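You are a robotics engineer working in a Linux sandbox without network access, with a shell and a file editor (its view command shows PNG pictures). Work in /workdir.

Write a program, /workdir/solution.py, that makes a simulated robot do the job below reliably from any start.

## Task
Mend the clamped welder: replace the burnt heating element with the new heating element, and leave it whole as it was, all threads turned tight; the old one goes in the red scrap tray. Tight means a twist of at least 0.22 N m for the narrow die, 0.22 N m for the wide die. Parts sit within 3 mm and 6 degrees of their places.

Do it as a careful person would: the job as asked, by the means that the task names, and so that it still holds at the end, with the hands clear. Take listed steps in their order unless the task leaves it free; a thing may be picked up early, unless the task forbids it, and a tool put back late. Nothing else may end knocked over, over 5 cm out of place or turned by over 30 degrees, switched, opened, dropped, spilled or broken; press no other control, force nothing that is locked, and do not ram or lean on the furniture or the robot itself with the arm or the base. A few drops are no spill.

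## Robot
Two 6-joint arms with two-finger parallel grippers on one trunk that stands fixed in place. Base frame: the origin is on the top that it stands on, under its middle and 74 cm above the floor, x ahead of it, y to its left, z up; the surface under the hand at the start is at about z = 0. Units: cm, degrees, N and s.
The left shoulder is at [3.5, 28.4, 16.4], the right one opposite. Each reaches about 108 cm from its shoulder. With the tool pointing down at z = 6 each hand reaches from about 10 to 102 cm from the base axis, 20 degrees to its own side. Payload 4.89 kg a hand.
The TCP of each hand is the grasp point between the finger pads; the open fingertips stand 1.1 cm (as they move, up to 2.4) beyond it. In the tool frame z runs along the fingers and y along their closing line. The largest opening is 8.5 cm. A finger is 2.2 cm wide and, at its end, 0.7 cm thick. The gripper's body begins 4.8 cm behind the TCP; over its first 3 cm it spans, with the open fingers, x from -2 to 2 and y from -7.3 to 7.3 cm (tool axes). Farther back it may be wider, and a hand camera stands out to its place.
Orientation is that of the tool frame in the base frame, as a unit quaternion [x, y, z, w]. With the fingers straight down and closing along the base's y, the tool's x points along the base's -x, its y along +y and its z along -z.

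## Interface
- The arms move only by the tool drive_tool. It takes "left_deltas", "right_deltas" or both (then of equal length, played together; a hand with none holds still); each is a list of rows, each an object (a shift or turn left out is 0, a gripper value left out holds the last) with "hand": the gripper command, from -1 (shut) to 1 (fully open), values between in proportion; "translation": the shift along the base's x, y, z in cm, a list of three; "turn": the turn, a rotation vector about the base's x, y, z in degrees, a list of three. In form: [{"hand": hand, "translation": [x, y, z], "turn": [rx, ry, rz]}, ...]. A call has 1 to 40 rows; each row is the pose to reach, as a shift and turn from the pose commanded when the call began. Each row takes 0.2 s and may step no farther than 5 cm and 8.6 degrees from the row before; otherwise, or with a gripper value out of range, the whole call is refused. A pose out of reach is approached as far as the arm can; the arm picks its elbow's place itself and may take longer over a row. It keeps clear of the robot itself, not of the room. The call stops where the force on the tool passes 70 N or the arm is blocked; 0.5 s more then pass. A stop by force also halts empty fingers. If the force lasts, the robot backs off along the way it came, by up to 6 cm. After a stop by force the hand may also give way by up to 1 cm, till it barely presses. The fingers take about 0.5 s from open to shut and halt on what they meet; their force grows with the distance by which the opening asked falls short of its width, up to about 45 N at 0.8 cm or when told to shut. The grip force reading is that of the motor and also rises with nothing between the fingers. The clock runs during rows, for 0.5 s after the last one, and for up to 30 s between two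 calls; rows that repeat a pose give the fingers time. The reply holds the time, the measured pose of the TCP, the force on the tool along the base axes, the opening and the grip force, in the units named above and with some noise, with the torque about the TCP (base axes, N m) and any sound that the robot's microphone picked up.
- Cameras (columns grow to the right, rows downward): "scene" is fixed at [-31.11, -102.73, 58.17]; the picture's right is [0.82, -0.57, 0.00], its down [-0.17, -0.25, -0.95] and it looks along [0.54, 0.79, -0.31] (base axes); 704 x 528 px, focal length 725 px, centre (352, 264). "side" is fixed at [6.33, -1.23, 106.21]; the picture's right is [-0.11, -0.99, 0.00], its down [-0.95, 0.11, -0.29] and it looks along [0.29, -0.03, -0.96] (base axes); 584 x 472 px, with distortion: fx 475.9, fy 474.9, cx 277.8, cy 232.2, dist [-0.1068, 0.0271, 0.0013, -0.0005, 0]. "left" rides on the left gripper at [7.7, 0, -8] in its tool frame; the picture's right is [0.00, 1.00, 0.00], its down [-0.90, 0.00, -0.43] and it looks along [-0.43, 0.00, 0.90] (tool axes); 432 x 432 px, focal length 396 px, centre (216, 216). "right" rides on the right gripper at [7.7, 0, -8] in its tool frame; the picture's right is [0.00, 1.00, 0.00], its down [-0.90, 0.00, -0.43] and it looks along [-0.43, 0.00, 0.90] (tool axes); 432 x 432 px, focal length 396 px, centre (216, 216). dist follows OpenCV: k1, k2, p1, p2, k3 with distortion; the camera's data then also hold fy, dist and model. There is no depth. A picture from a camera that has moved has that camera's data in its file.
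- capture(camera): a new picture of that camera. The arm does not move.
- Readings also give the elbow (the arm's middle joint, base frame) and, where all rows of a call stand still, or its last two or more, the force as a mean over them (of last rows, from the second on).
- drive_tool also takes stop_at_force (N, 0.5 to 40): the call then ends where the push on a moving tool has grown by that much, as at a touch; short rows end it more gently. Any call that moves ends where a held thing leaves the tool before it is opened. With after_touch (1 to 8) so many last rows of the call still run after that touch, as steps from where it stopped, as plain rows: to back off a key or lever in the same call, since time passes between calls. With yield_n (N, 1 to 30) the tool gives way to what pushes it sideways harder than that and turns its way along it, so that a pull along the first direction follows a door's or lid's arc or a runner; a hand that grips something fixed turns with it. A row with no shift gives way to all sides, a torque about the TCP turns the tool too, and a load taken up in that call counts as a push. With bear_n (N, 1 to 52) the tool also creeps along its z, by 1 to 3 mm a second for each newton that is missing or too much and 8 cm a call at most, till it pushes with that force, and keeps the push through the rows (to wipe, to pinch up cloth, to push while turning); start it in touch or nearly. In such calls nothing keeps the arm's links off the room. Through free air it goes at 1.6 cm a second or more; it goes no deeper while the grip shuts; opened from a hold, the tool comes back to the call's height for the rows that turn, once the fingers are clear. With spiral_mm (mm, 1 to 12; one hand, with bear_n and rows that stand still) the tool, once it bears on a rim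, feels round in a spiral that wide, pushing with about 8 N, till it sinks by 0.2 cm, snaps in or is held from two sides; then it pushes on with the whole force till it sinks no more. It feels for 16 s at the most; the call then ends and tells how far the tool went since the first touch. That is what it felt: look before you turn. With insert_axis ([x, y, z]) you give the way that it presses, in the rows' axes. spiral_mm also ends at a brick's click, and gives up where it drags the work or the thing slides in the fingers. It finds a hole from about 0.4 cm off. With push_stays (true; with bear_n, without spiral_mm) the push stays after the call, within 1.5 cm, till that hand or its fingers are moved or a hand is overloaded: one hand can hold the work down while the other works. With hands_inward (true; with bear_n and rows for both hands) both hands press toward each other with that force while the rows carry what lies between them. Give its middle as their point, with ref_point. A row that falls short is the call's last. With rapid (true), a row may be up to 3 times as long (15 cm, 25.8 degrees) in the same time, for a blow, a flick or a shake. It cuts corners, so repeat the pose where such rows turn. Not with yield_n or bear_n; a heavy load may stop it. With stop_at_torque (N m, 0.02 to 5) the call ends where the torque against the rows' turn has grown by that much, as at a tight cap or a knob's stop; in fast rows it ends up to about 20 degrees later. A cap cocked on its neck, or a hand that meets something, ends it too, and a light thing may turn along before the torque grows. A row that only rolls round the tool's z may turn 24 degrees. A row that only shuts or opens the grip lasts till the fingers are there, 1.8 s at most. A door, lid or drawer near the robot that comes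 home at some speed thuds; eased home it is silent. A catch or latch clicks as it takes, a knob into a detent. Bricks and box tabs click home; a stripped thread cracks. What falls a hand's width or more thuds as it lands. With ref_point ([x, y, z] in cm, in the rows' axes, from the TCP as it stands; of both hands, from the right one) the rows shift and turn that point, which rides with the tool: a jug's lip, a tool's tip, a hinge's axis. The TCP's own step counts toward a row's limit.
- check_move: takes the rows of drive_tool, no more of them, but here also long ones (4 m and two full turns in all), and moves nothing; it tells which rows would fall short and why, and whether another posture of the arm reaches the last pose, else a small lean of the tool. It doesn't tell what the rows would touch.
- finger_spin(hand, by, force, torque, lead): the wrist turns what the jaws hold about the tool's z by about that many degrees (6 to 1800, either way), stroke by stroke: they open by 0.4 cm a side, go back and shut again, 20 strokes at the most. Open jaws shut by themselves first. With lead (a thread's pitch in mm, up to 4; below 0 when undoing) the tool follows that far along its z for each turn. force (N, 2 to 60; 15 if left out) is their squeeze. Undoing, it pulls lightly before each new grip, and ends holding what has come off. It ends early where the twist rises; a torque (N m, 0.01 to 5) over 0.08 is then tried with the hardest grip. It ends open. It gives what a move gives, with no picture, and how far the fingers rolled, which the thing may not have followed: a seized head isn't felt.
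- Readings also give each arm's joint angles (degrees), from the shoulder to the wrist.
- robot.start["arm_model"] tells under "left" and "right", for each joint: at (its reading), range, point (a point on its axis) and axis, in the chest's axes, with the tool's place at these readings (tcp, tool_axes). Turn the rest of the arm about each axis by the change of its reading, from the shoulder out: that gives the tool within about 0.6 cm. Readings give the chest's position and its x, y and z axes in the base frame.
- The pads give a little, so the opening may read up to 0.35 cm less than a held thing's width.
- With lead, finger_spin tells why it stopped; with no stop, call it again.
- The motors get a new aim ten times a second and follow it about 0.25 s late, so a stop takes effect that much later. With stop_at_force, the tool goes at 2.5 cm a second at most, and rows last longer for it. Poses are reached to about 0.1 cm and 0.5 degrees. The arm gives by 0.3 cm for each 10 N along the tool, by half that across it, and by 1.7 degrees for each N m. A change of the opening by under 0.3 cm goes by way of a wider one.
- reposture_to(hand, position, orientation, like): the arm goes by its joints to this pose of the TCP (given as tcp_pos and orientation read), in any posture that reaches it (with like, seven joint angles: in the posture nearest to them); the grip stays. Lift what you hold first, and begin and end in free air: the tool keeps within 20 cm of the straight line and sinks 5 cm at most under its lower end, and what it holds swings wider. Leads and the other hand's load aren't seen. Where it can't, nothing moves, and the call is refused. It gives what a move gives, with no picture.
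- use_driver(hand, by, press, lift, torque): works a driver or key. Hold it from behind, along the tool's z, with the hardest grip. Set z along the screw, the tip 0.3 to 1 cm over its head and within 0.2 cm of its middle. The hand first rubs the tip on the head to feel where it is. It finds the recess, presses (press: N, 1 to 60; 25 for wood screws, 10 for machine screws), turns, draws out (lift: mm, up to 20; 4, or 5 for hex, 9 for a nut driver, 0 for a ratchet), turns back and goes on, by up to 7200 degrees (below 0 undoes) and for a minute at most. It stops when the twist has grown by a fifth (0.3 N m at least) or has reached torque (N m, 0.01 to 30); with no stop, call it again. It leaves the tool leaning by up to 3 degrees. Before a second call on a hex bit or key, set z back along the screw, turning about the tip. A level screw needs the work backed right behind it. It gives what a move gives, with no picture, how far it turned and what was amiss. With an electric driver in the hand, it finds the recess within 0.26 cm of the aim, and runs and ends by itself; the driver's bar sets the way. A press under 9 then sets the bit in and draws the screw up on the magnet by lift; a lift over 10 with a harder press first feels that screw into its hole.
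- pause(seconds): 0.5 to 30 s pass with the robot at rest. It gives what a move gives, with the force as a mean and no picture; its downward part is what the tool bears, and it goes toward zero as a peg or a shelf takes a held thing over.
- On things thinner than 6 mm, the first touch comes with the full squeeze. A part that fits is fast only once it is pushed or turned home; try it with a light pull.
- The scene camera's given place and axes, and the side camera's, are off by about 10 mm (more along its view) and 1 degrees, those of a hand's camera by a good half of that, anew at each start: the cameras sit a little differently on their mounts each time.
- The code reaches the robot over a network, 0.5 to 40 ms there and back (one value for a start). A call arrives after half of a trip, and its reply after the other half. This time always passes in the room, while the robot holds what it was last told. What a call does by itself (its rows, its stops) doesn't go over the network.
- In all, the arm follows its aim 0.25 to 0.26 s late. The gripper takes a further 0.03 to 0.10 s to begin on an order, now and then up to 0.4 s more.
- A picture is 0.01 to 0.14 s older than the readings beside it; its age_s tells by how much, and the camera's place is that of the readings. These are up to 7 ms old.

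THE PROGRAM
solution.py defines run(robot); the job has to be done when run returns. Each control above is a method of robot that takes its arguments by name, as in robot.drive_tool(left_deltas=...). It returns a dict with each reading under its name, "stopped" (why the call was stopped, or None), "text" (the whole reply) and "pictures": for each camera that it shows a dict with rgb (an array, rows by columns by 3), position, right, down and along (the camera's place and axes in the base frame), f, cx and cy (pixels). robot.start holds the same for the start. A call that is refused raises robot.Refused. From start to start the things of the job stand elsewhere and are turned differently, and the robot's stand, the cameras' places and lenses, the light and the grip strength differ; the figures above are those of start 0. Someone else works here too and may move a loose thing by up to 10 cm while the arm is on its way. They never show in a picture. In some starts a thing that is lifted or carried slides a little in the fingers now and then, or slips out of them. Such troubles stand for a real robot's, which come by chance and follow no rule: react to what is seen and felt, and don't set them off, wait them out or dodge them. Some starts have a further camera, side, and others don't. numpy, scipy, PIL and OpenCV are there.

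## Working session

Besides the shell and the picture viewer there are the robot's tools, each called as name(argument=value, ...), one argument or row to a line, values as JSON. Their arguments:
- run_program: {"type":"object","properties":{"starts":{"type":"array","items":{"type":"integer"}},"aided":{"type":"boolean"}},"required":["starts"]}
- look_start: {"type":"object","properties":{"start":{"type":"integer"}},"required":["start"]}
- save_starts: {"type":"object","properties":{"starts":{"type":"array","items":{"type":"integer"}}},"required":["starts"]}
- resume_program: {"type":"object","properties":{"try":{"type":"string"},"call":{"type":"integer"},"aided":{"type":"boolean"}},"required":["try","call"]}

Start 0 reads:
clock: 0.0
left_tcp_pos: [52.5, 19.75, 35.38]
left_orientation: [0.0, 1.0, 0.0, 0.0]
left_ft_force: [-0.6, 0.1, 0.8]
left_wrist_torque: [-0.04, 0.01, -0.02]
left_finger_gap: 8.53
left_finger_force: 0.1
left_joint angles: [10.5, 0.8, 0.0, 88.2, 89.0, 90.0, 10.5]
left_elbow: [6.23, 41.22, 58.88]
right_tcp_pos: [57.99, -35.75, 34.93]
right_orientation: [0.0, 1.0, 0.0, 0.0]
right_ft_force: [0.0, 0.2, 0.4]
right_wrist_torque: [0.06, 0.01, 0.01]
right_finger_gap: 8.55
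right_finger_force: 0.1
right_joint angles: [-8.0, 1.9, 0.0, 87.7, 89.6, 90.0, -8.0]
right_elbow: [7.37, -41.36, 59.15]
chest position: [0.01, 0.0, 16.4]
chest axes: [[1.0, 0.0, 0.0], [0.0, 1.0, 0.0], [0.0, 0.0, 1.0]]
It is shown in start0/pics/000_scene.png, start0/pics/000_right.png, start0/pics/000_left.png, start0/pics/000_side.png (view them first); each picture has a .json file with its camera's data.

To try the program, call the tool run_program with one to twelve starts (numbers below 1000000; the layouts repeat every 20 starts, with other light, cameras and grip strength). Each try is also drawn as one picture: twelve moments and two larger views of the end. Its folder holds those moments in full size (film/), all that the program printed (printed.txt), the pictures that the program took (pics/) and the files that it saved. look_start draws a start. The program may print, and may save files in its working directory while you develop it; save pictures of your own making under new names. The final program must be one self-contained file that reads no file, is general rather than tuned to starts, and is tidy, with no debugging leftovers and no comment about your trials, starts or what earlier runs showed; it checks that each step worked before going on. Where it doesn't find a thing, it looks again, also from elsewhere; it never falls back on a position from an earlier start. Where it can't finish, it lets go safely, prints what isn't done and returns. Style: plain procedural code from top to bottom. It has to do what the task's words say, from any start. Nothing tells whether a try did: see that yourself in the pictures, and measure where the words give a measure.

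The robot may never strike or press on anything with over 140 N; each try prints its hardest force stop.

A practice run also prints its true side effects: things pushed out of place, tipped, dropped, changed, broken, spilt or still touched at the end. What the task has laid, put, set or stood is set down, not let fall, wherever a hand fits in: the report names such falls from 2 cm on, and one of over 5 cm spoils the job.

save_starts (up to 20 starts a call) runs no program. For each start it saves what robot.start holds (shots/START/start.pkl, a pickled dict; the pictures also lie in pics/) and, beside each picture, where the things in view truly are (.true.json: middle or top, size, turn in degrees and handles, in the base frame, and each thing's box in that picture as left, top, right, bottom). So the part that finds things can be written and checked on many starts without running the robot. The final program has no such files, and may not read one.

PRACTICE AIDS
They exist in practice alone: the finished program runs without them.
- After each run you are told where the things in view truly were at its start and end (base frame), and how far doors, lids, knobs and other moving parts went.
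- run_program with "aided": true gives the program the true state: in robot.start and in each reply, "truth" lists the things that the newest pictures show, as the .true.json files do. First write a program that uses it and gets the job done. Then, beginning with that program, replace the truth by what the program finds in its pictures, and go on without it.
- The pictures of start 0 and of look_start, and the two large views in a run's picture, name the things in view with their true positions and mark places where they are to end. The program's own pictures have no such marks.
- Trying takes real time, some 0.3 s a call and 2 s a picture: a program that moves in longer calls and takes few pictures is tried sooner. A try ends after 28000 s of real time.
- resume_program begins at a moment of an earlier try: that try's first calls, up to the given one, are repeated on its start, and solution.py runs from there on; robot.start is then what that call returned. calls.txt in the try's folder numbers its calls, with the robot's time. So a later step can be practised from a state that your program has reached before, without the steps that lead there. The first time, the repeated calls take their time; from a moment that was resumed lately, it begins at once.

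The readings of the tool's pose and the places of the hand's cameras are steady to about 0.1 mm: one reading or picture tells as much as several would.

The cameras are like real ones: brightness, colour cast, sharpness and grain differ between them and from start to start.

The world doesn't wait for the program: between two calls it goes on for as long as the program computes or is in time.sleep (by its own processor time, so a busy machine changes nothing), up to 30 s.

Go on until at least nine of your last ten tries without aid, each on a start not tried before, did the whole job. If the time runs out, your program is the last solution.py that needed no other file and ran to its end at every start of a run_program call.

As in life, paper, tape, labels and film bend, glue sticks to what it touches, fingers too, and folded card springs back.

```bash
cd /workdir; ls -laR . | head -50; nproc; free -g; python3 -c "import numpy, scipy, cv2, PIL; print(numpy.__version__, scipy.__version__, cv2.__version__, PIL.__version__)"; cat start0/pics/*.json
```

```text
.:
total 16
drwxr-xr-x  4 agent agent 4096 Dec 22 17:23 .
drwxr-xr-x 22 root  root  4096 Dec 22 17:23 ..
drwxr-xr-x  2 agent agent 4096 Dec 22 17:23 pics
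drwxr-xr-x  3 agent agent 4096 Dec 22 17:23 start0

./pics:
total 8
drwxr-xr-x 2 agent agent 4096 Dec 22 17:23 .
drwxr-xr-x 4 agent agent 4096 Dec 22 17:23 ..

./start0:
total 12
drwxr-xr-x 3 agent agent 4096 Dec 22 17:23 .
drwxr-xr-x 4 agent agent 4096 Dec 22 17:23 ..
drwxr-xr-x 2 agent agent 4096 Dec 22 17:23 pics

./start0/pics:
total 1200
drwxr-xr-x 2 agent agent   4096 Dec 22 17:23 .
drwxr-xr-x 3 agent agent   4096 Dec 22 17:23 ..
-rw-r--r-- 1 agent agent    189 Jan  1  1970 000_left.json
-rw-r--r-- 1 agent agent 218057 Jan  1  1970 000_left.png
-rw-r--r-- 1 agent agent    195 Jan  1  1970 000_right.json
-rw-r--r-- 1 agent agent 175991 Jan  1  1970 000_right.png
-rw-r--r-- 1 agent agent    196 Jan  1  1970 000_scene.json
-rw-r--r-- 1 agent agent 466603 Jan  1  1970 000_scene.png
-rw-r--r-- 1 agent agent    275 Jan  1  1970 000_side.json
-rw-r--r-- 1 agent agent 339643 Jan  1  1970 000_side.png
2
               total        used        free      shared  buff/cache   available
Mem:               3           0           3           0           0           3
Swap:              0           0           0
2.3.5 1.16.1 4.12.0 12.3.0
{"position": [44.8, 19.68, 43.37], "right": [0.0002, 1.0, -0.0006], "down": [0.9021, 0.0, 0.4315], "along": [0.4315, -0.0006, -0.9021], "f": 395.7, "cx": 216.0, "cy": 216.0, "age_s": 0.037}{"position": [50.24, -35.72, 42.99], "right": [-0.0001, 1.0, -0.0009], "down": [0.9021, 0.0004, 0.4314], "along": [0.4314, -0.0008, -0.9021], "f": 395.7, "cx": 216.0, "cy": 216.0, "age_s": 0.045}{"position": [-31.11, -102.73, 58.17], "right": [0.8247, -0.5656, 0.0], "down": [-0.1729, -0.252, -0.9522], "along": [0.5386, 0.7852, -0.3056], "f": 725.3, "cx": 352.0, "cy": 264.0, "age_s": 0.06}{"position": [6.33, -1.23, 106.21], "right": [-0.1121, -0.9937, 0.0], "down":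 [-0.9499, 0.1072, -0.2937], "along": [0.2919, -0.0329, -0.9559], "f": 475.9, "cx": 277.8, "cy": 232.2, "fy": 474.9, "dist": [-0.1068, 0.0271, 0.0013, -0.0005, 0], "model": "radial", "age_s": 0.076}
```

View /workdir/start0/pics/000_scene.png

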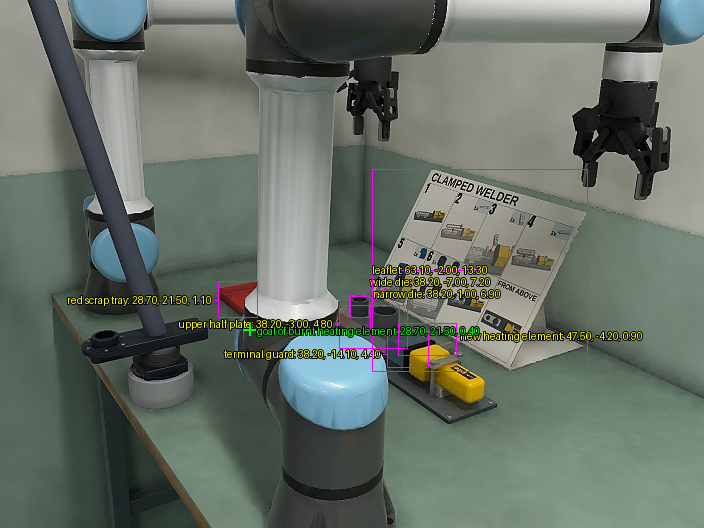

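View /workdir/start0/pics/000_right.png

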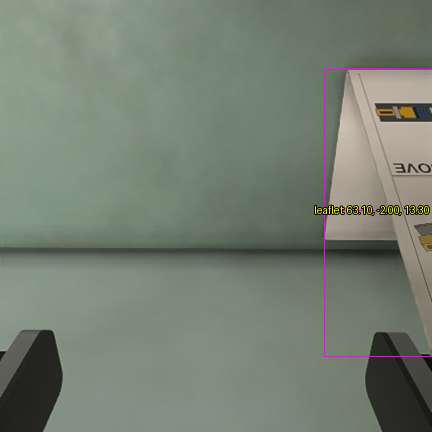

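View /workdir/start0/pics/000_left.png

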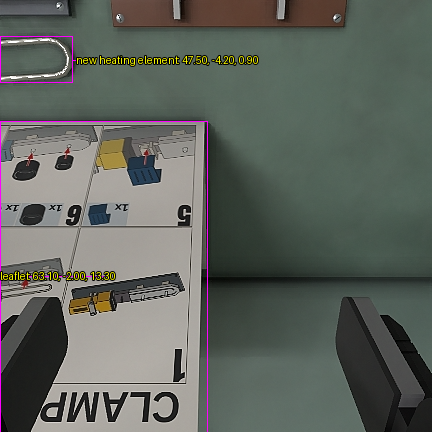

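View /workdir/start0/pics/000_side.png

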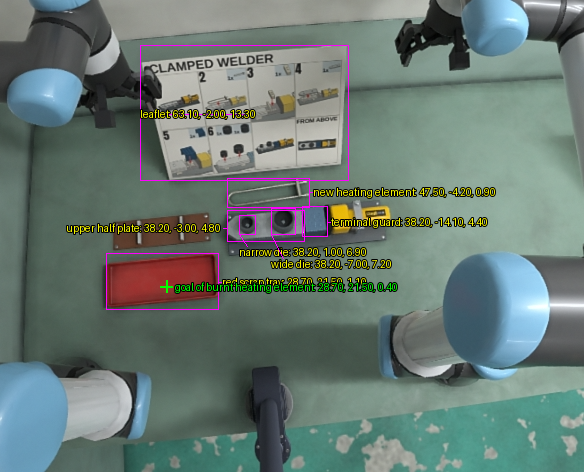

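save_starts(
  starts=[0,1,2,3,4,5,6,7,8,9,10,11,12,13,14,15,16,17,18,19],
)

```text
shots/0: start.pkl, pics/000_scene.true.json, pics/000_right.true.json, pics/000_left.true.json, pics/000_side.true.json
shots/1: start.pkl, pics/000_scene.true.json, pics/000_right.true.json, pics/000_left.true.json, pics/000_side.true.json
shots/2: start.pkl, pics/000_scene.true.json, pics/000_right.true.json, pics/000_left.true.json, pics/000_side.true.json
shots/3: start.pkl, pics/000_scene.true.json, pics/000_right.true.json, pics/000_left.true.json, pics/000_side.true.json
shots/4: start.pkl, pics/000_scene.true.json, pics/000_right.true.json, pics/000_left.true.json, pics/000_side.true.json
shots/5: start.pkl, pics/000_scene.true.json, pics/000_right.true.json, pics/000_left.true.json, pics/000_side.true.json
shots/6: start.pkl, pics/000_scene.true.json, pics/000_right.true.json, pics/000_left.true.json, pics/000_side.true.json
shots/7: start.pkl, pics/000_scene.true.json, pics/000_right.true.json, pics/000_left.true.json, pics/000_side.true.json
shots/8: start.pkl, pics/000_scene.true.json, pics/000_right.true.json, pics/000_left.true.json, pics/000_side.true.json
shots/9: start.pkl, pics/000_scene.true.json, pics/000_right.true.json, pics/000_left.true.json, pics/000_side.true.json
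shots/10: start.pkl, pics/000_scene.true.json, pics/000_right.true.json, pics/000_left.true.json, pics/000_side.true.json
shots/11: start.pkl, pics/000_scene.true.json, pics/000_right.true.json, pics/000_left.true.json, pics/000_side.true.json
shots/12: start.pkl, pics/000_scene.true.json, pics/000_right.true.json, pics/000_left.true.json, pics/000_side.true.json
shots/13: start.pkl, pics/000_scene.true.json, pics/000_right.true.json, pics/000_left.true.json, pics/000_side.true.json
shots/14: start.pkl, pics/000_scene.true.json, pics/000_right.true.json, pics/000_left.true.json, pics/000_side.true.json
shots/15: start.pkl, pics/000_scene.true.json, pics/000_right.true.json, pics/000_left.true.json, pics/000_side.true.json
shots/16: start.pkl, pics/000_scene.true.json, pics/000_right.true.json, pics/000_left.true.json, pics/000_side.true.json
shots/17: start.pkl, pics/000_scene.true.json, pics/000_right.true.json, pics/000_left.true.json, pics/000_side.true.json
shots/18: start.pkl, pics/000_scene.true.json, pics/000_right.true.json, pics/000_left.true.json, pics/000_side.true.json
shots/19: start.pkl, pics/000_scene.true.json, pics/000_right.true.json, pics/000_left.true.json, pics/000_side.true.json
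```

```bash
cd /workdir; ls shots/0 shots/0/pics; for f in shots/0/pics/*.true.json; do echo $f; cat $f; echo; done; python3 -c "
import pickle
s=pickle.load(open('shots/0/start.pkl','rb'))
for k,v in s.items():
    if k=='pictures':
        for c,p in v.items(): print(c,{a:(b if a!='rgb' else b.shape) for a,b in p.items()})
    else: print(k,':',v)
"
```

```text
shots/0:
pics
start.pkl

shots/0/pics:
000_left.json
000_left.png
000_left.true.json
000_right.json
000_right.png
000_right.true.json
000_scene.json
000_scene.png
000_scene.true.json
000_side.json
000_side.png
000_side.true.json
shots/0/pics/000_left.true.json
{"time_s": 0.0, "things": [{"name": "new heating element", "centre": [47.5, -4.2, 0.9], "size": [19.8, 4.8, 2.1], "yaw": -87.0, "tilt": 0, "foot_top_z": [-0.1, 1.9], "box": [0, 36, 72, 82]}, {"name": "upper half plate", "centre": [38.2, -3.0, 4.8], "size": [17.0, 5.6, 1.2], "yaw": -90.0, "tilt": 0, "foot_top_z": [4.2, 5.4]}, {"name": "terminal guard", "centre": [38.2, -14.1, 4.4], "size": [4.6, 5.6, 3.7], "yaw": -90.0, "tilt": 0, "foot_top_z": [2.6, 6.3]}, {"name": "narrow die", "centre": [38.2, 1.0, 6.9], "size": [3.5, 3.5, 2.9], "yaw": -90.0, "tilt": 0, "foot_top_z": [5.4, 8.3]}, {"name": "wide die", "centre": [38.2, -7.0, 7.2], "size": [5.0, 5.0, 3.5], "yaw": -90.0, "tilt": 0, "foot_top_z": [5.4, 8.9]}, {"name": "red scrap tray", "top": [28.7, 21.5, 0.4], "size": [24.0, 9.0], "yaw": -90.0}, {"name": "leaflet", "centre": [63.1, -2.0, 13.3], "size": [42.0, 19.3, 26.5], "yaw": -90.0, "tilt": 0, "foot_top_z": [0.0, 26.5], "box": [0, 121, 207, 432]}, {"name": "red scrap tray", "centre": [28.7, 21.5, 1.1], "size": [25.0, 10.0, 2.2], "yaw": -90.0, "tilt": 0, "foot_top_z": [0.0, 2.2]}]}
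shots/0/pics/000_right.true.json
{"time_s": 0.0, "things": [{"name": "new heating element", "centre": [47.5, -4.2, 0.9], "size": [19.8, 4.8, 2.1], "yaw": -87.0, "tilt": 0, "foot_top_z": [-0.1, 1.9]}, {"name": "upper half plate", "centre": [38.2, -3.0, 4.8], "size": [17.0, 5.6, 1.2], "yaw": -90.0, "tilt": 0, "foot_top_z": [4.2, 5.4]}, {"name": "terminal guard", "centre": [38.2, -14.1, 4.4], "size": [4.6, 5.6, 3.7], "yaw": -90.0, "tilt": 0, "foot_top_z": [2.6, 6.3]}, {"name": "narrow die", "centre": [38.2, 1.0, 6.9], "size": [3.5, 3.5, 2.9], "yaw": -90.0, "tilt": 0, "foot_top_z": [5.4, 8.3]}, {"name": "wide die", "centre": [38.2, -7.0, 7.2], "size": [5.0, 5.0, 3.5], "yaw": -90.0, "tilt": 0, "foot_top_z": [5.4, 8.9]}, {"name": "red scrap tray", "top": [28.7, 21.5, 0.4], "size": [24.0, 9.0], "yaw": -90.0}, {"name": "leaflet", "centre": [63.1, -2.0, 13.3], "size": [42.0, 19.3, 26.5], "yaw": -90.0, "tilt": 0, "foot_top_z": [0.0, 26.5], "box": [324, 69, 432, 356]}, {"name": "red scrap tray", "centre": [28.7, 21.5, 1.1], "size": [25.0, 10.0, 2.2], "yaw": -90.0, "tilt": 0, "foot_top_z": [0.0, 2.2]}]}
shots/0/pics/000_scene.true.json
{"time_s": 0.0, "things": [{"name": "new heating element", "centre": [47.5, -4.2, 0.9], "size": [19.8, 4.8, 2.1], "yaw": -87.0, "tilt": 0, "foot_top_z": [-0.1, 1.9], "box": [398, 323, 456, 355]}, {"name": "upper half plate", "centre": [38.2, -3.0, 4.8], "size": [17.0, 5.6, 1.2], "yaw": -90.0, "tilt": 0, "foot_top_z": [4.2, 5.4], "box": [339, 305, 407, 348]}, {"name": "terminal guard", "centre": [38.2, -14.1, 4.4], "size": [4.6, 5.6, 3.7], "yaw": -90.0, "tilt": 0, "foot_top_z": [2.6, 6.3], "box": [387, 331, 428, 367]}, {"name": "narrow die", "centre": [38.2, 1.0, 6.9], "size": [3.5, 3.5, 2.9], "yaw": -90.0, "tilt": 0, "foot_top_z": [5.4, 8.3], "box": [350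, 296, 369, 317]}, {"name": "wide die", "centre": [38.2, -7.0, 7.2], "size": [5.0, 5.0, 3.5], "yaw": -90.0, "tilt": 0, "foot_top_z": [5.4, 8.9], "box": [370, 305, 399, 335]}, {"name": "red scrap tray", "top": [28.7, 21.5, 0.4], "size": [24.0, 9.0], "yaw": -90.0}, {"name": "leaflet", "centre": [63.1, -2.0, 13.3], "size": [42.0, 19.3, 26.5], "yaw": -90.0, "tilt": 0, "foot_top_z": [0.0, 26.5], "box": [372, 169, 587, 371]}, {"name": "red scrap tray", "centre": [28.7, 21.5, 1.1], "size": [25.0, 10.0, 2.2], "yaw": -90.0, "tilt": 0, "foot_top_z": [0.0, 2.2], "box": [218, 281, 257, 317]}]}
shots/0/pics/000_side.true.json
{"time_s": 0.0, "things": [{"name": "new heating element", "centre": [47.5, -4.2, 0.9], "size": [19.8, 4.8, 2.1], "yaw": -87.0, "tilt": 0, "foot_top_z": [-0.1, 1.9], "box": [227, 178, 309, 207]}, {"name": "upper half plate", "centre": [38.2, -3.0, 4.8], "size": [17.0, 5.6, 1.2], "yaw": -90.0, "tilt": 0, "foot_top_z": [4.2, 5.4], "box": [227, 210, 304, 241]}, {"name": "terminal guard", "centre": [38.2, -14.1, 4.4], "size": [4.6, 5.6, 3.7], "yaw": -90.0, "tilt": 0, "foot_top_z": [2.6, 6.3], "box": [302, 206, 327, 236]}, {"name": "narrow die", "centre": [38.2, 1.0, 6.9], "size": [3.5, 3.5, 2.9], "yaw": -90.0, "tilt": 0, "foot_top_z": [5.4, 8.3], "box": [239, 215, 255, 234]}, {"name": "wide die", "centre": [38.2, -7.0, 7.2], "size": [5.0, 5.0, 3.5], "yaw": -90.0, "tilt": 0, "foot_top_z": [5.4, 8.9], "box": [271, 208, 295, 234]}, {"name": "red scrap tray", "top": [28.7, 21.5, 0.4], "size": [24.0, 9.0], "yaw": -90.0}, {"name": "leaflet", "centre": [63.1, -2.0, 13.3], "size": [42.0, 19.3, 26.5], "yaw": -90.0, "tilt": 0, "foot_top_z": [0.0, 26.5], "box": [140, 45, 348, 180]}, {"name": "red scrap tray", "centre": [28.7, 21.5, 1.1], "size": [25.0, 10.0, 2.2], "yaw": -90.0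, "tilt": 0, "foot_top_z": [0.0, 2.2], "box": [106, 253, 218, 309]}]}
stopped : None
text : clock: 0.0
left_tcp_pos: [52.5, 19.75, 35.38]
left_orientation: [0.0, 1.0, 0.0, 0.0]
left_ft_force: [-0.6, 0.1, 0.8]
left_wrist_torque: [-0.04, 0.01, -0.02]
left_finger_gap: 8.53
left_finger_force: 0.1
left_joint angles: [10.5, 0.8, 0.0, 88.2, 89.0, 90.0, 10.5]
left_elbow: [6.23, 41.22, 58.88]
right_tcp_pos: [57.99, -35.75, 34.93]
right_orientation: [0.0, 1.0, 0.0, 0.0]
right_ft_force: [0.0, 0.2, 0.4]
right_wrist_torque: [0.06, 0.01, 0.01]
right_finger_gap: 8.55
right_finger_force: 0.1
right_joint angles: [-8.0, 1.9, 0.0, 87.7, 89.6, 90.0, -8.0]
right_elbow: [7.37, -41.36, 59.15]
chest position: [0.01, 0.0, 16.4]
chest axes: [[1.0, 0.0, 0.0], [0.0, 1.0, 0.0], [0.0, 0.0, 1.0]]
clock : 0.0
left_tcp_pos : [52.5, 19.75, 35.38]
left_orientation : [0.0, 1.0, 0.0, 0.0]
left_ft_force : [-0.6, 0.1, 0.8]
left_wrist_torque : [-0.04, 0.01, -0.02]
left_finger_gap : 8.53
left_finger_force : 0.1
left_joint angles : [10.5, 0.8, 0.0, 88.2, 89.0, 90.0, 10.5]
left_elbow : [6.23, 41.22, 58.88]
right_tcp_pos : [57.99, -35.75, 34.93]
right_orientation : [0.0, 1.0, 0.0, 0.0]
right_ft_force : [0.0, 0.2, 0.4]
right_wrist_torque : [0.06, 0.01, 0.01]
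right_finger_gap : 8.55
right_finger_force : 0.1
right_joint angles : [-8.0, 1.9, 0.0, 87.7, 89.6, 90.0, -8.0]
right_elbow : [7.37, -41.36, 59.15]
chest position : [0.01, 0.0, 16.4]
chest axes : [[1.0, 0.0, 0.0], [0.0, 1.0, 0.0], [0.0, 0.0, 1.0]]
scene {'position': array([ -31.11, -102.73,   58.17]), 'right': array([ 0.8247, -0.5656,  0.    ]), 'down': array([-0.1729, -0.252 , -0.9522]), 'along': array([ 0.5386,  0.7852, -0.3056]), 'f': 725.3, 'cx': 352.0, 'cy': 264.0, 'age_s': 0.06, 'rgb': (528, 704, 3)}
right {'position': array([ 50.24, -35.72,  42.99]), 'right': array([-1.e-04,  1.e+00, -9.e-04]), 'down': array([9.021e-01, 4.000e-04, 4.314e-01]), 'along': array([ 4.314e-01, -8.000e-04, -9.021e-01]), 'f': 395.7, 'cx': 216.0, 'cy': 216.0, 'age_s': 0.045, 'rgb': (432, 432, 3)}
left {'position': array([44.8 , 19.68, 43.37]), 'right': array([ 2.e-04,  1.e+00, -6.e-04]), 'down': array([0.9021, 0.    , 0.4315]), 'along': array([ 4.315e-01, -6.000e-04, -9.021e-01]), 'f': 395.7, 'cx': 216.0, 'cy': 216.0, 'age_s': 0.037, 'rgb': (432, 432, 3)}
side {'position': array([  6.33,  -1.23, 106.21]), 'right': array([-0.1121, -0.9937,  0.    ]), 'down': array([-0.9499,  0.1072, -0.2937]), 'along': array([ 0.2919, -0.0329, -0.9559]), 'f': 475.9, 'cx': 277.8, 'cy': 232.2, 'fy': 474.9, 'dist': array([-0.1068,  0.0271,  0.0013, -0.0005,  0.    ]), 'model': 'radial', 'age_s': 0.076, 'rgb': (472, 584, 3)}
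arm_model : {'left': {'at': [10.5, 0.81, 0.0, 88.2, 89.01, 89.99, 10.5], 'range': [[-170.0, 170.0], [-95.0, 112.0], [0.0, 0.0], [2.0, 164.0], [-66.0, 273.0], [-170.0, 170.0], [-175.0, 175.0]], 'point': [[6.0, 42.0, 0.0], [3.49, 28.43, 0.0], [3.49, 28.43, 0.0], [6.46, 41.2, 42.5], [45.0, 34.06, 43.18], [42.68, 21.57, 43.18], [52.52, 19.75, 33.18]], 'axis': [[0.0, 0.0, -1.0], [0.1822, 0.9833, 0.0], [0.0, 0.0, 0.0], [0.1822, 0.9833, 0.0], [-0.1822, -0.9833, 0.0], [0.9833, -0.1822, 0.0001], [-0.0001, 0.0001, 1.0]], 'slides': [False, False, False, False, False, False, False], 'tcp': [52.52, 19.75, 18.98], 'tool_axes': [[-1.0, 0.0, -0.0001], [0.0, 1.0, -0.0001], [0.0001, -0.0001, -1.0]]}, 'right': {'at': [-7.99, 1.93, 0.0, 87.7, 89.62, 90.0, -7.99], 'range': [[-170.0, 170.0], [-95.0, 112.0], [0.0, 0.0], [2.0, 164.0], [-66.0, 273.0], [-170.0, 170.0], [-175.0, 175.0]], 'point': [[6.0, -42.0, 0.0], [7.92, -28.33, 0.0], [7.92, -28.33, 0.0], [7.51, -41.51, 42.48], [46.33, -46.95, 42.73], [48.09, -34.38, 42.73], [58.0, -35.77, 32.73]], 'axis': [[0.0, 0.0, 1.0], [0.139, 0.9903, 0.0], [0.0, 0.0, 0.0], [0.139, 0.9903, 0.0], [-0.139, -0.9903, 0.0], [-0.9903, 0.139, 0.0001], [-0.0001, 0.0, -1.0]], 'slides': [False, False, False, False, False, False, False], 'tcp': [58.0, -35.76, 18.53], 'tool_axes': [[-1.0, 0.0, 0.0001], [0.0, 1.0, 0.0], [-0.0001, 0.0, -1.0]]}}
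```

```bash
cd /workdir; mkdir -p dev; cat > dev/mont.py <<'E'
import pickle, numpy as np, cv2
for cam in ['side','scene']:
    ims=[]
    for i in range(20):
        s=pickle.load(open(f'shots/{i}/start.pkl','rb'))
        p=s['pictures'].get(cam)
        im=cv2.resize(p['rgb'],(500,400)) if p else np.zeros((400,500,3),np.uint8)
        im=im.copy(); cv2.putText(im,str(i),(5,25),0,1,(255,255,0),2)
        ims.append(im)
        if p: print(i,cam,p['rgb'].shape,np.round(p['position'],1),p['f'])
    for h in range(2):
        sub=ims[h*10:h*10+10]+[np.zeros_like(ims[0])]*2
        m=np.vstack([np.hstack(sub[r*4:r*4+4]) for r in range(3)])
        cv2.imwrite(f'dev/m_{cam}{h}.png',m[:,:,::-1])
E
python3 dev/mont.py
```

```text
0 side (472, 584, 3) [  6.3  -1.2 106.2] 475.9
1 side (472, 584, 3) [ -39.8 -112.9  101. ] 596.5
2 side (472, 584, 3) [ -47.8 -105.8  105.4] 596.5
3 side (472, 584, 3) [ 34.3 -78.7 103.8] 596.5
4 side (472, 584, 3) [  8.5 -64.4 113.6] 596.5
5 side (472, 584, 3) [ -17.2 -119.5  106. ] 596.5
6 side (472, 584, 3) [ 28.9 -80.6 102.2] 596.5
7 side (472, 584, 3) [ -29.8 -129.8   98.2] 596.5
8 side (472, 584, 3) [  36.7 -127.7  103.6] 596.5
9 side (472, 584, 3) [ -13.1 -125.2  103.8] 596.5
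10 side (472, 584, 3) [  -4.6 -118.1  111. ] 596.5
11 side (472, 584, 3) [  0.8 -94.  139.4] 596.5
12 side (472, 584, 3) [  6.4 -12.1  96.3] 482.7
13 side (472, 584, 3) [ 40.  -90.2  82.6] 596.5
14 side (472, 584, 3) [ 60.  -60.6  64. ] 596.5
15 side (472, 584, 3) [ 48.6 -67.6  59. ] 513.4
16 side (472, 584, 3) [ 51.2 -93.2  80.2] 596.5
17 side (472, 584, 3) [62.4 42.7 84.5] 495.7
18 side (472, 584, 3) [ 52.7 -96.5  79.6] 596.5
19 side (472, 584, 3) [-3.5 41.9 88. ] 596.5
0 scene (528, 704, 3) [ -31.1 -102.7   58.2] 725.3
1 scene (528, 704, 3) [ 14.6 -76.3  40.5] 725.3
2 scene (528, 704, 3) [   2.  -106.9   55. ] 725.3
3 scene (528, 704, 3) [ -5.3 -64.8  49.1] 718.4
4 scene (528, 704, 3) [ -4.6 -66.3  48.9] 629.7
5 scene (528, 704, 3) [ 19.4 -71.3  50.2] 725.3
6 scene (528, 704, 3) [-13.4 -97.   63.3] 725.3
7 scene (528, 704, 3) [ -6. -75.  49.] 725.3
8 scene (528, 704, 3) [  -9.  -101.9   52.2] 725.3
9 scene (528, 704, 3) [  8.9 -74.8  45.1] 725.3
10 scene (528, 704, 3) [ 10.1 -72.   39.9] 725.3
11 scene (528, 704, 3) [ -18.8 -136.7   72.2] 725.3
12 scene (528, 704, 3) [ 11.4 -75.6  40.2] 725.3
13 scene (528, 704, 3) [ -7.9 -60.4  45.6] 725.3
14 scene (528, 704, 3) [-14.8 -96.4  65.5] 725.3
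15 scene (528, 704, 3) [ -8.2 -69.8  38. ] 692.3
16 scene (528, 704, 3) [ -9.6 -62.7  45.8] 718.7
17 scene (528, 704, 3) [ 16.1 -68.2  50.5] 703.9
18 scene (528, 704, 3) [-20.8 -95.3  60.9] 725.3
19 scene (528, 704, 3) [ -6.8 -68.1  42.4] 708.8
```

View /workdir/dev/m_side0.png

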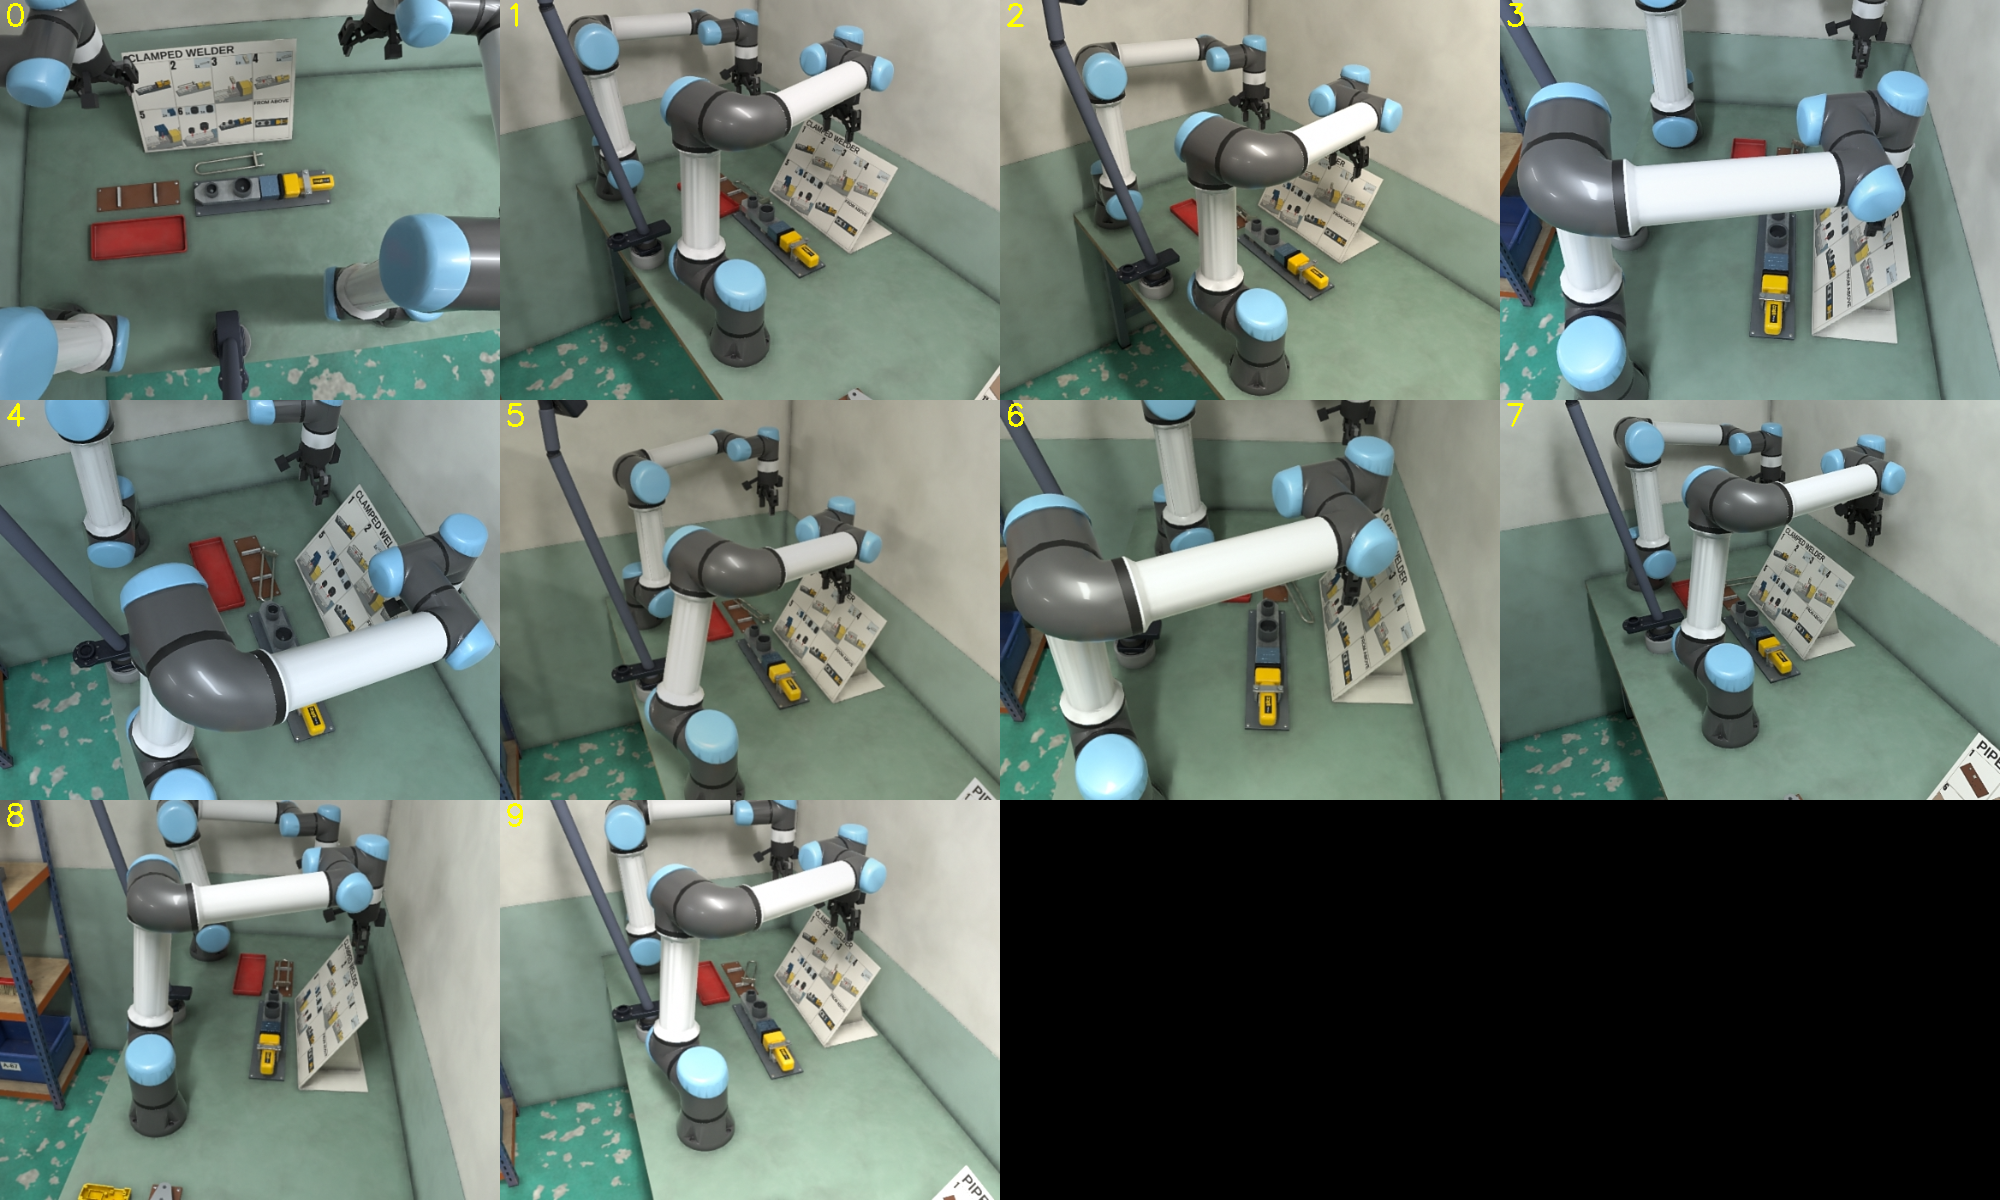

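View /workdir/dev/m_side1.png

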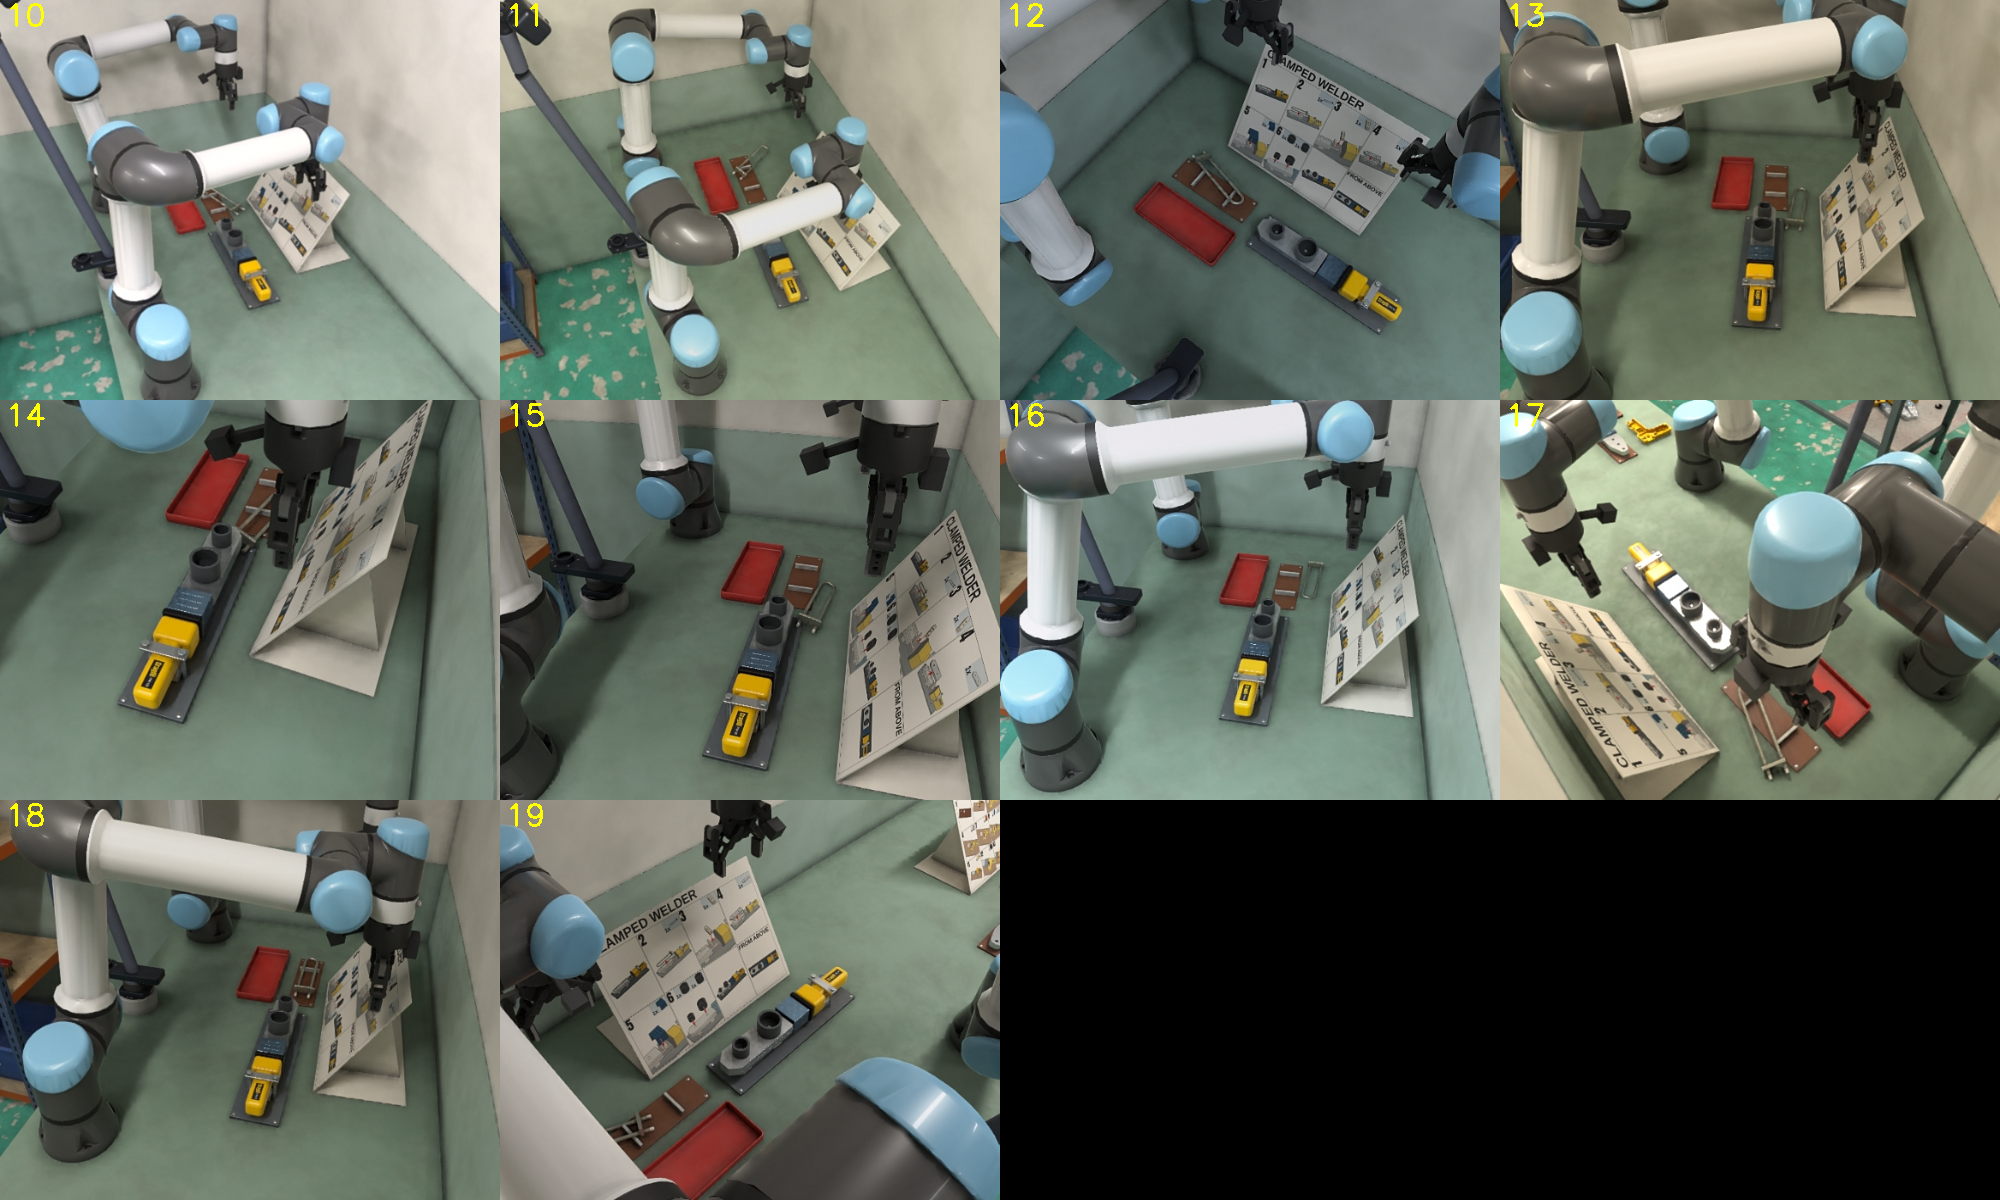

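```bash
cd /workdir; cat > dev/tab.py <<'E'
import json,glob,pickle
for i in range(20):
    t=json.load(open(f'shots/{i}/pics/000_scene.true.json'))['things']
    s=pickle.load(open(f'shots/{i}/start.pkl','rb'))
    print(i,s['left_tcp_pos'],s['right_tcp_pos'],s['chest position'], s['arm_model']['left']['point'][0])
    print('   ',' | '.join(f"{x['name'].split()[0]} {x['centre']} {x['yaw']}" + (str(x['size']) if i in(0,1) else '') for x in t if 'centre' in x))
    sz={x['name']:x['size'] for x in t if 'centre' in x}
    if i==0: s0=sz
    elif sz!=s0: print('   diff',sz)
E
python3 dev/tab.py
```

```text
0 [52.5, 19.75, 35.38] [57.99, -35.75, 34.93] [0.01, 0.0, 16.4] [6.0, 42.0, 0.0]
    new [47.5, -4.2, 0.9] -87.0[19.8, 4.8, 2.1] | upper [38.2, -3.0, 4.8] -90.0[17.0, 5.6, 1.2] | terminal [38.2, -14.1, 4.4] -90.0[4.6, 5.6, 3.7] | narrow [38.2, 1.0, 6.9] -90.0[3.5, 3.5, 2.9] | wide [38.2, -7.0, 7.2] -90.0[5.0, 5.0, 3.5] | leaflet [63.1, -2.0, 13.3] -90.0[42.0, 19.3, 26.5] | red [28.7, 21.5, 1.1] -90.0[25.0, 10.0, 2.2]
1 [50.34, 24.79, 32.65] [52.81, -18.94, 37.0] [0.01, 0.01, 16.42] [6.0, 42.0, 0.0]
    new [46.0, 13.9, 1.2] -84.0[19.8, 4.8, 2.1] | upper [38.2, -3.0, 4.8] -90.0[17.0, 5.6, 1.2] | terminal [38.2, -14.1, 4.4] -90.0[4.6, 5.6, 3.7] | narrow [38.2, 1.0, 6.9] -90.0[3.5, 3.5, 2.9] | wide [38.2, -7.0, 7.2] -90.0[5.0, 5.0, 3.5] | leaflet [62.3, -9.3, 13.3] -89.0[42.0, 19.3, 26.5] | red [31.2, 19.1, 1.1] -84.0[25.0, 10.0, 2.2]
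2 [51.97, 21.15, 32.85] [51.91, -21.29, 34.13] [0.0, -0.01, 16.38] [6.0, 42.0, 0.0]
    new [44.0, 18.2, 1.8] -95.0 | upper [38.2, -3.0, 4.8] -90.0 | terminal [38.2, -14.1, 4.4] -90.0 | narrow [38.2, 1.0, 6.9] -90.0 | wide [38.2, -7.0, 7.2] -90.0 | leaflet [61.6, -3.3, 13.3] -90.0 | red [28.7, 21.5, 1.1] -90.0
3 [56.27, 38.05, 31.36] [54.15, -14.7, 32.1] [-0.0, 0.0, 16.4] [6.0, 42.0, 0.0]
    new [43.1, 31.1, 2.1] 84.0 | upper [38.2, 2.0, 4.8] -90.0 | terminal [38.2, -9.1, 4.4] -90.0 | narrow [38.2, 6.0, 6.9] -90.0 | wide [38.2, -2.0, 7.2] -90.0 | leaflet [57.2, -3.8, 13.3] -92.0 | red [28.7, 26.5, 1.1] -90.0
4 [52.74, 19.12, 29.35] [59.69, -22.74, 27.17] [-0.0, -0.01, 16.4] [6.0, 42.0, 0.0]
    new [42.6, 16.8, 1.9] 68.0 | upper [38.2, -3.0, 4.8] -90.0 | terminal [38.2, -14.1, 4.4] -90.0 | narrow [38.2, 1.0, 6.9] -90.0 | wide [38.2, -7.0, 7.2] -90.0 | leaflet [61.3, -0.7, 13.3] -91.0 | red [28.7, 21.5, 1.1] -90.0
5 [55.78, 42.93, 37.43] [55.54, -7.82, 28.81] [0.0, -0.0, 16.39] [6.0, 42.0, 0.0]
    new [45.5, 32.1, 1.8] -72.0 | upper [38.2, 7.0, 4.8] -90.0 | terminal [38.2, -4.1, 4.4] -90.0 | narrow [38.2, 11.0, 6.9] -90.0 | wide [38.2, 3.0, 7.2] -90.0 | leaflet [58.2, -3.1, 13.3] -88.0
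   diff {'new heating element': [19.8, 4.8, 2.1], 'upper half plate': [17.0, 5.6, 1.2], 'terminal guard': [4.6, 5.6, 3.7], 'narrow die': [3.5, 3.5, 2.9], 'wide die': [5.0, 5.0, 3.5], 'leaflet': [42.0, 19.3, 26.5]}
6 [54.36, 47.59, 33.27] [46.77, -8.21, 34.3] [0.01, -0.01, 16.39] [6.0, 42.0, 0.0]
    new [41.9, 20.6, 1.7] 109.0 | upper [33.2, 7.0, 4.8] -90.0 | terminal [33.2, -4.1, 4.4] -90.0 | narrow [33.2, 11.0, 6.9] -90.0 | wide [33.2, 3.0, 7.2] -90.0 | leaflet [58.1, 8.0, 13.3] -90.0
   diff {'new heating element': [19.8, 4.8, 2.1], 'upper half plate': [17.0, 5.6, 1.2], 'terminal guard': [4.6, 5.6, 3.7], 'narrow die': [3.5, 3.5, 2.9], 'wide die': [5.0, 5.0, 3.5], 'leaflet': [42.0, 19.3, 26.5]}
7 [54.51, 33.08, 28.42] [57.84, -18.89, 35.35] [0.0, 0.02, 16.38] [6.0, 42.0, 0.0]
    new [39.3, 25.8, 1.8] -179.0 | upper [28.2, -3.0, 4.8] -90.0 | terminal [28.2, -14.1, 4.4] -90.0 | narrow [28.2, 1.0, 6.9] -90.0 | wide [28.2, -7.0, 7.2] -90.0 | leaflet [46.9, -4.8, 13.3] -91.0
   diff {'new heating element': [19.8, 4.8, 2.1], 'upper half plate': [17.0, 5.6, 1.2], 'terminal guard': [4.6, 5.6, 3.7], 'narrow die': [3.5, 3.5, 2.9], 'wide die': [5.0, 5.0, 3.5], 'leaflet': [42.0, 19.3, 26.5]}
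8 [47.28, 39.63, 29.3] [54.29, -14.19, 37.09] [0.01, 0.0, 16.4] [6.0, 42.0, 0.0]
    new [35.7, 26.7, 2.5] -90.0 | upper [33.2, 2.0, 4.8] -90.0 | terminal [33.2, -9.1, 4.4] -90.0 | narrow [33.2, 6.0, 6.9] -90.0 | wide [33.2, -2.0, 7.2] -90.0 | leaflet [50.8, -7.2, 13.3] -87.0 | red [23.7, 26.5, 1.1] -90.0
9 [50.95, 23.45, 35.5] [54.29, -14.14, 35.66] [0.01, -0.0, 16.38] [6.0, 42.0, 0.0]
    new [40.7, 22.8, 1.8] -115.0 | upper [33.2, -3.0, 4.8] -90.0 | terminal [33.2, -14.1, 4.4] -90.0 | narrow [33.2, 1.0, 6.9] -90.0 | wide [33.2, -7.0, 7.2] -90.0 | leaflet [58.1, -2.0, 13.3] -90.0 | red [23.7, 21.5, 1.1] -90.0
10 [49.15, 34.64, 36.44] [53.19, -17.78, 32.36] [-0.0, -0.01, 16.4] [6.0, 42.0, 0.0]
    new [43.9, 27.1, 2.0] -64.0 | upper [38.2, 2.0, 4.8] -90.0 | terminal [38.2, -9.1, 4.4] -90.0 | narrow [38.2, 6.0, 6.9] -90.0 | wide [38.2, -2.0, 7.2] -90.0 | leaflet [62.4, 3.7, 13.3] -90.0 | red [28.7, 26.5, 1.1] -90.0
11 [57.32, 24.93, 27.67] [53.15, -17.96, 28.48] [0.01, -0.0, 16.41] [6.0, 42.0, 0.0]
    new [45.0, 28.5, 1.7] -143.0 | upper [38.2, -3.0, 4.8] -90.0 | terminal [38.2, -14.1, 4.4] -90.0 | narrow [38.2, 1.0, 6.9] -90.0 | wide [38.2, -7.0, 7.2] -90.0 | leaflet [60.1, -9.1, 13.3] -82.0 | red [28.7, 21.5, 1.1] -90.0
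12 [59.17, 22.24, 34.11] [52.37, -20.14, 31.13] [-0.02, 0.0, 16.39] [6.0, 42.0, 0.0]
    new [43.6, 21.9, 2.5] 72.0 | upper [38.2, -3.0, 4.8] -90.0 | terminal [38.2, -14.1, 4.4] -90.0 | narrow [38.2, 1.0, 6.9] -90.0 | wide [38.2, -7.0, 7.2] -90.0 | leaflet [61.9, 5.2, 13.3] -93.0
   diff {'new heating element': [19.8, 4.8, 2.1], 'upper half plate': [17.0, 5.6, 1.2], 'terminal guard': [4.6, 5.6, 3.7], 'narrow die': [3.5, 3.5, 2.9], 'wide die': [5.0, 5.0, 3.5], 'leaflet': [42.0, 19.3, 26.5]}
13 [53.48, 44.25, 28.47] [55.59, -7.35, 36.71] [0.0, 0.02, 16.41] [6.0, 42.0, 0.0]
    new [46.8, 21.7, 0.9] -97.0 | upper [38.2, 7.0, 4.8] -90.0 | terminal [38.2, -4.1, 4.4] -90.0 | narrow [38.2, 11.0, 6.9] -90.0 | wide [38.2, 3.0, 7.2] -90.0 | leaflet [62.3, 5.8, 13.3] -91.0 | red [28.7, 31.5, 1.1] -90.0
14 [56.35, 24.04, 27.12] [53.26, -17.6, 26.56] [-0.01, 0.0, 16.4] [6.0, 42.0, 0.0]
    new [42.1, 13.8, 2.0] -103.0 | upper [38.2, -3.0, 4.8] -90.0 | terminal [38.2, -14.1, 4.4] -90.0 | narrow [38.2, 1.0, 6.9] -90.0 | wide [38.2, -7.0, 7.2] -90.0 | leaflet [59.9, 2.9, 13.3] -95.0 | red [28.7, 21.5, 1.1] -90.0
15 [50.71, 24.0, 29.89] [52.5, -19.69, 33.33] [-0.0, 0.02, 16.38] [6.0, 42.0, 0.0]
    new [45.5, 12.0, 1.3] -99.0 | upper [38.2, -3.0, 4.8] -90.0 | terminal [38.2, -14.1, 4.4] -90.0 | narrow [38.2, 1.0, 6.9] -90.0 | wide [38.2, -7.0, 7.2] -90.0 | leaflet [62.5, -9.1, 13.3] -89.0 | red [28.7, 21.5, 1.1] -90.0
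16 [50.91, 39.23, 31.0] [55.52, -7.96, 36.64] [0.02, -0.01, 16.4] [6.0, 42.0, 0.0]
    new [47.5, 30.8, 0.9] 87.0 | upper [38.2, 2.0, 4.8] -90.0 | terminal [38.2, -9.1, 4.4] -90.0 | narrow [38.2, 6.0, 6.9] -90.0 | wide [38.2, -2.0, 7.2] -90.0 | leaflet [63.1, 3.0, 13.3] -90.0 | red [28.7, 26.5, 1.1] -90.0
17 [46.76, 31.02, 34.89] [55.48, -8.32, 26.6] [0.0, -0.01, 16.4] [6.0, 42.0, 0.0]
    new [43.9, 27.1, 2.4] 70.0 | upper [38.2, 2.0, 4.8] -90.0 | terminal [38.2, -9.1, 4.4] -90.0 | narrow [38.2, 6.0, 6.9] -90.0 | wide [38.2, -2.0, 7.2] -90.0 | burnt [38.2, -0.3, 4.7] -90.0 | leaflet [62.3, 4.3, 13.3] -90.0 | red [28.7, 26.5, 1.1] -90.0
   diff {'new heating element': [19.8, 4.8, 2.1], 'upper half plate': [17.0, 5.6, 1.2], 'terminal guard': [4.6, 5.6, 3.7], 'narrow die': [3.5, 3.5, 2.9], 'wide die': [5.0, 5.0, 3.5], 'burnt heating element': [19.8, 4.8, 2.1], 'leaflet': [42.0, 19.3, 26.5], 'red scrap tray': [25.0, 10.0, 2.2]}
18 [53.74, 29.19, 28.73] [56.97, -19.38, 27.97] [0.01, 0.0, 16.4] [6.0, 42.0, 0.0]
    new [40.7, 21.7, 2.5] -90.0 | upper [38.2, -3.0, 4.8] -90.0 | terminal [38.2, -14.1, 4.4] -90.0 | narrow [38.2, 1.0, 6.9] -90.0 | wide [38.2, -7.0, 7.2] -90.0 | leaflet [57.0, 1.5, 13.3] -88.0 | red [28.7, 21.5, 1.1] -90.0
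19 [48.82, 27.65, 30.6] [54.28, -14.19, 35.14] [-0.01, -0.01, 16.4] [6.0, 42.0, 0.0]
    new [44.6, 31.1, 1.7] -115.0 | upper [38.2, -3.0, 4.8] -90.0 | terminal [38.2, -14.1, 4.4] -90.0 | narrow [38.2, 1.0, 6.9] -90.0 | wide [38.2, -7.0, 7.2] -90.0 | burnt [38.2, -5.3, 4.7] -90.0 | leaflet [58.1, -4.6, 13.3] -90.0 | red [28.7, 21.5, 1.1] -90.0
   diff {'new heating element': [19.8, 4.8, 2.1], 'upper half plate': [17.0, 5.6, 1.2], 'terminal guard': [4.6, 5.6, 3.7], 'narrow die': [3.5, 3.5, 2.9], 'wide die': [5.0, 5.0, 3.5], 'burnt heating element': [19.8, 4.8, 2.1], 'leaflet': [42.0, 19.3, 26.5], 'red scrap tray': [25.0, 10.0, 2.2]}
```

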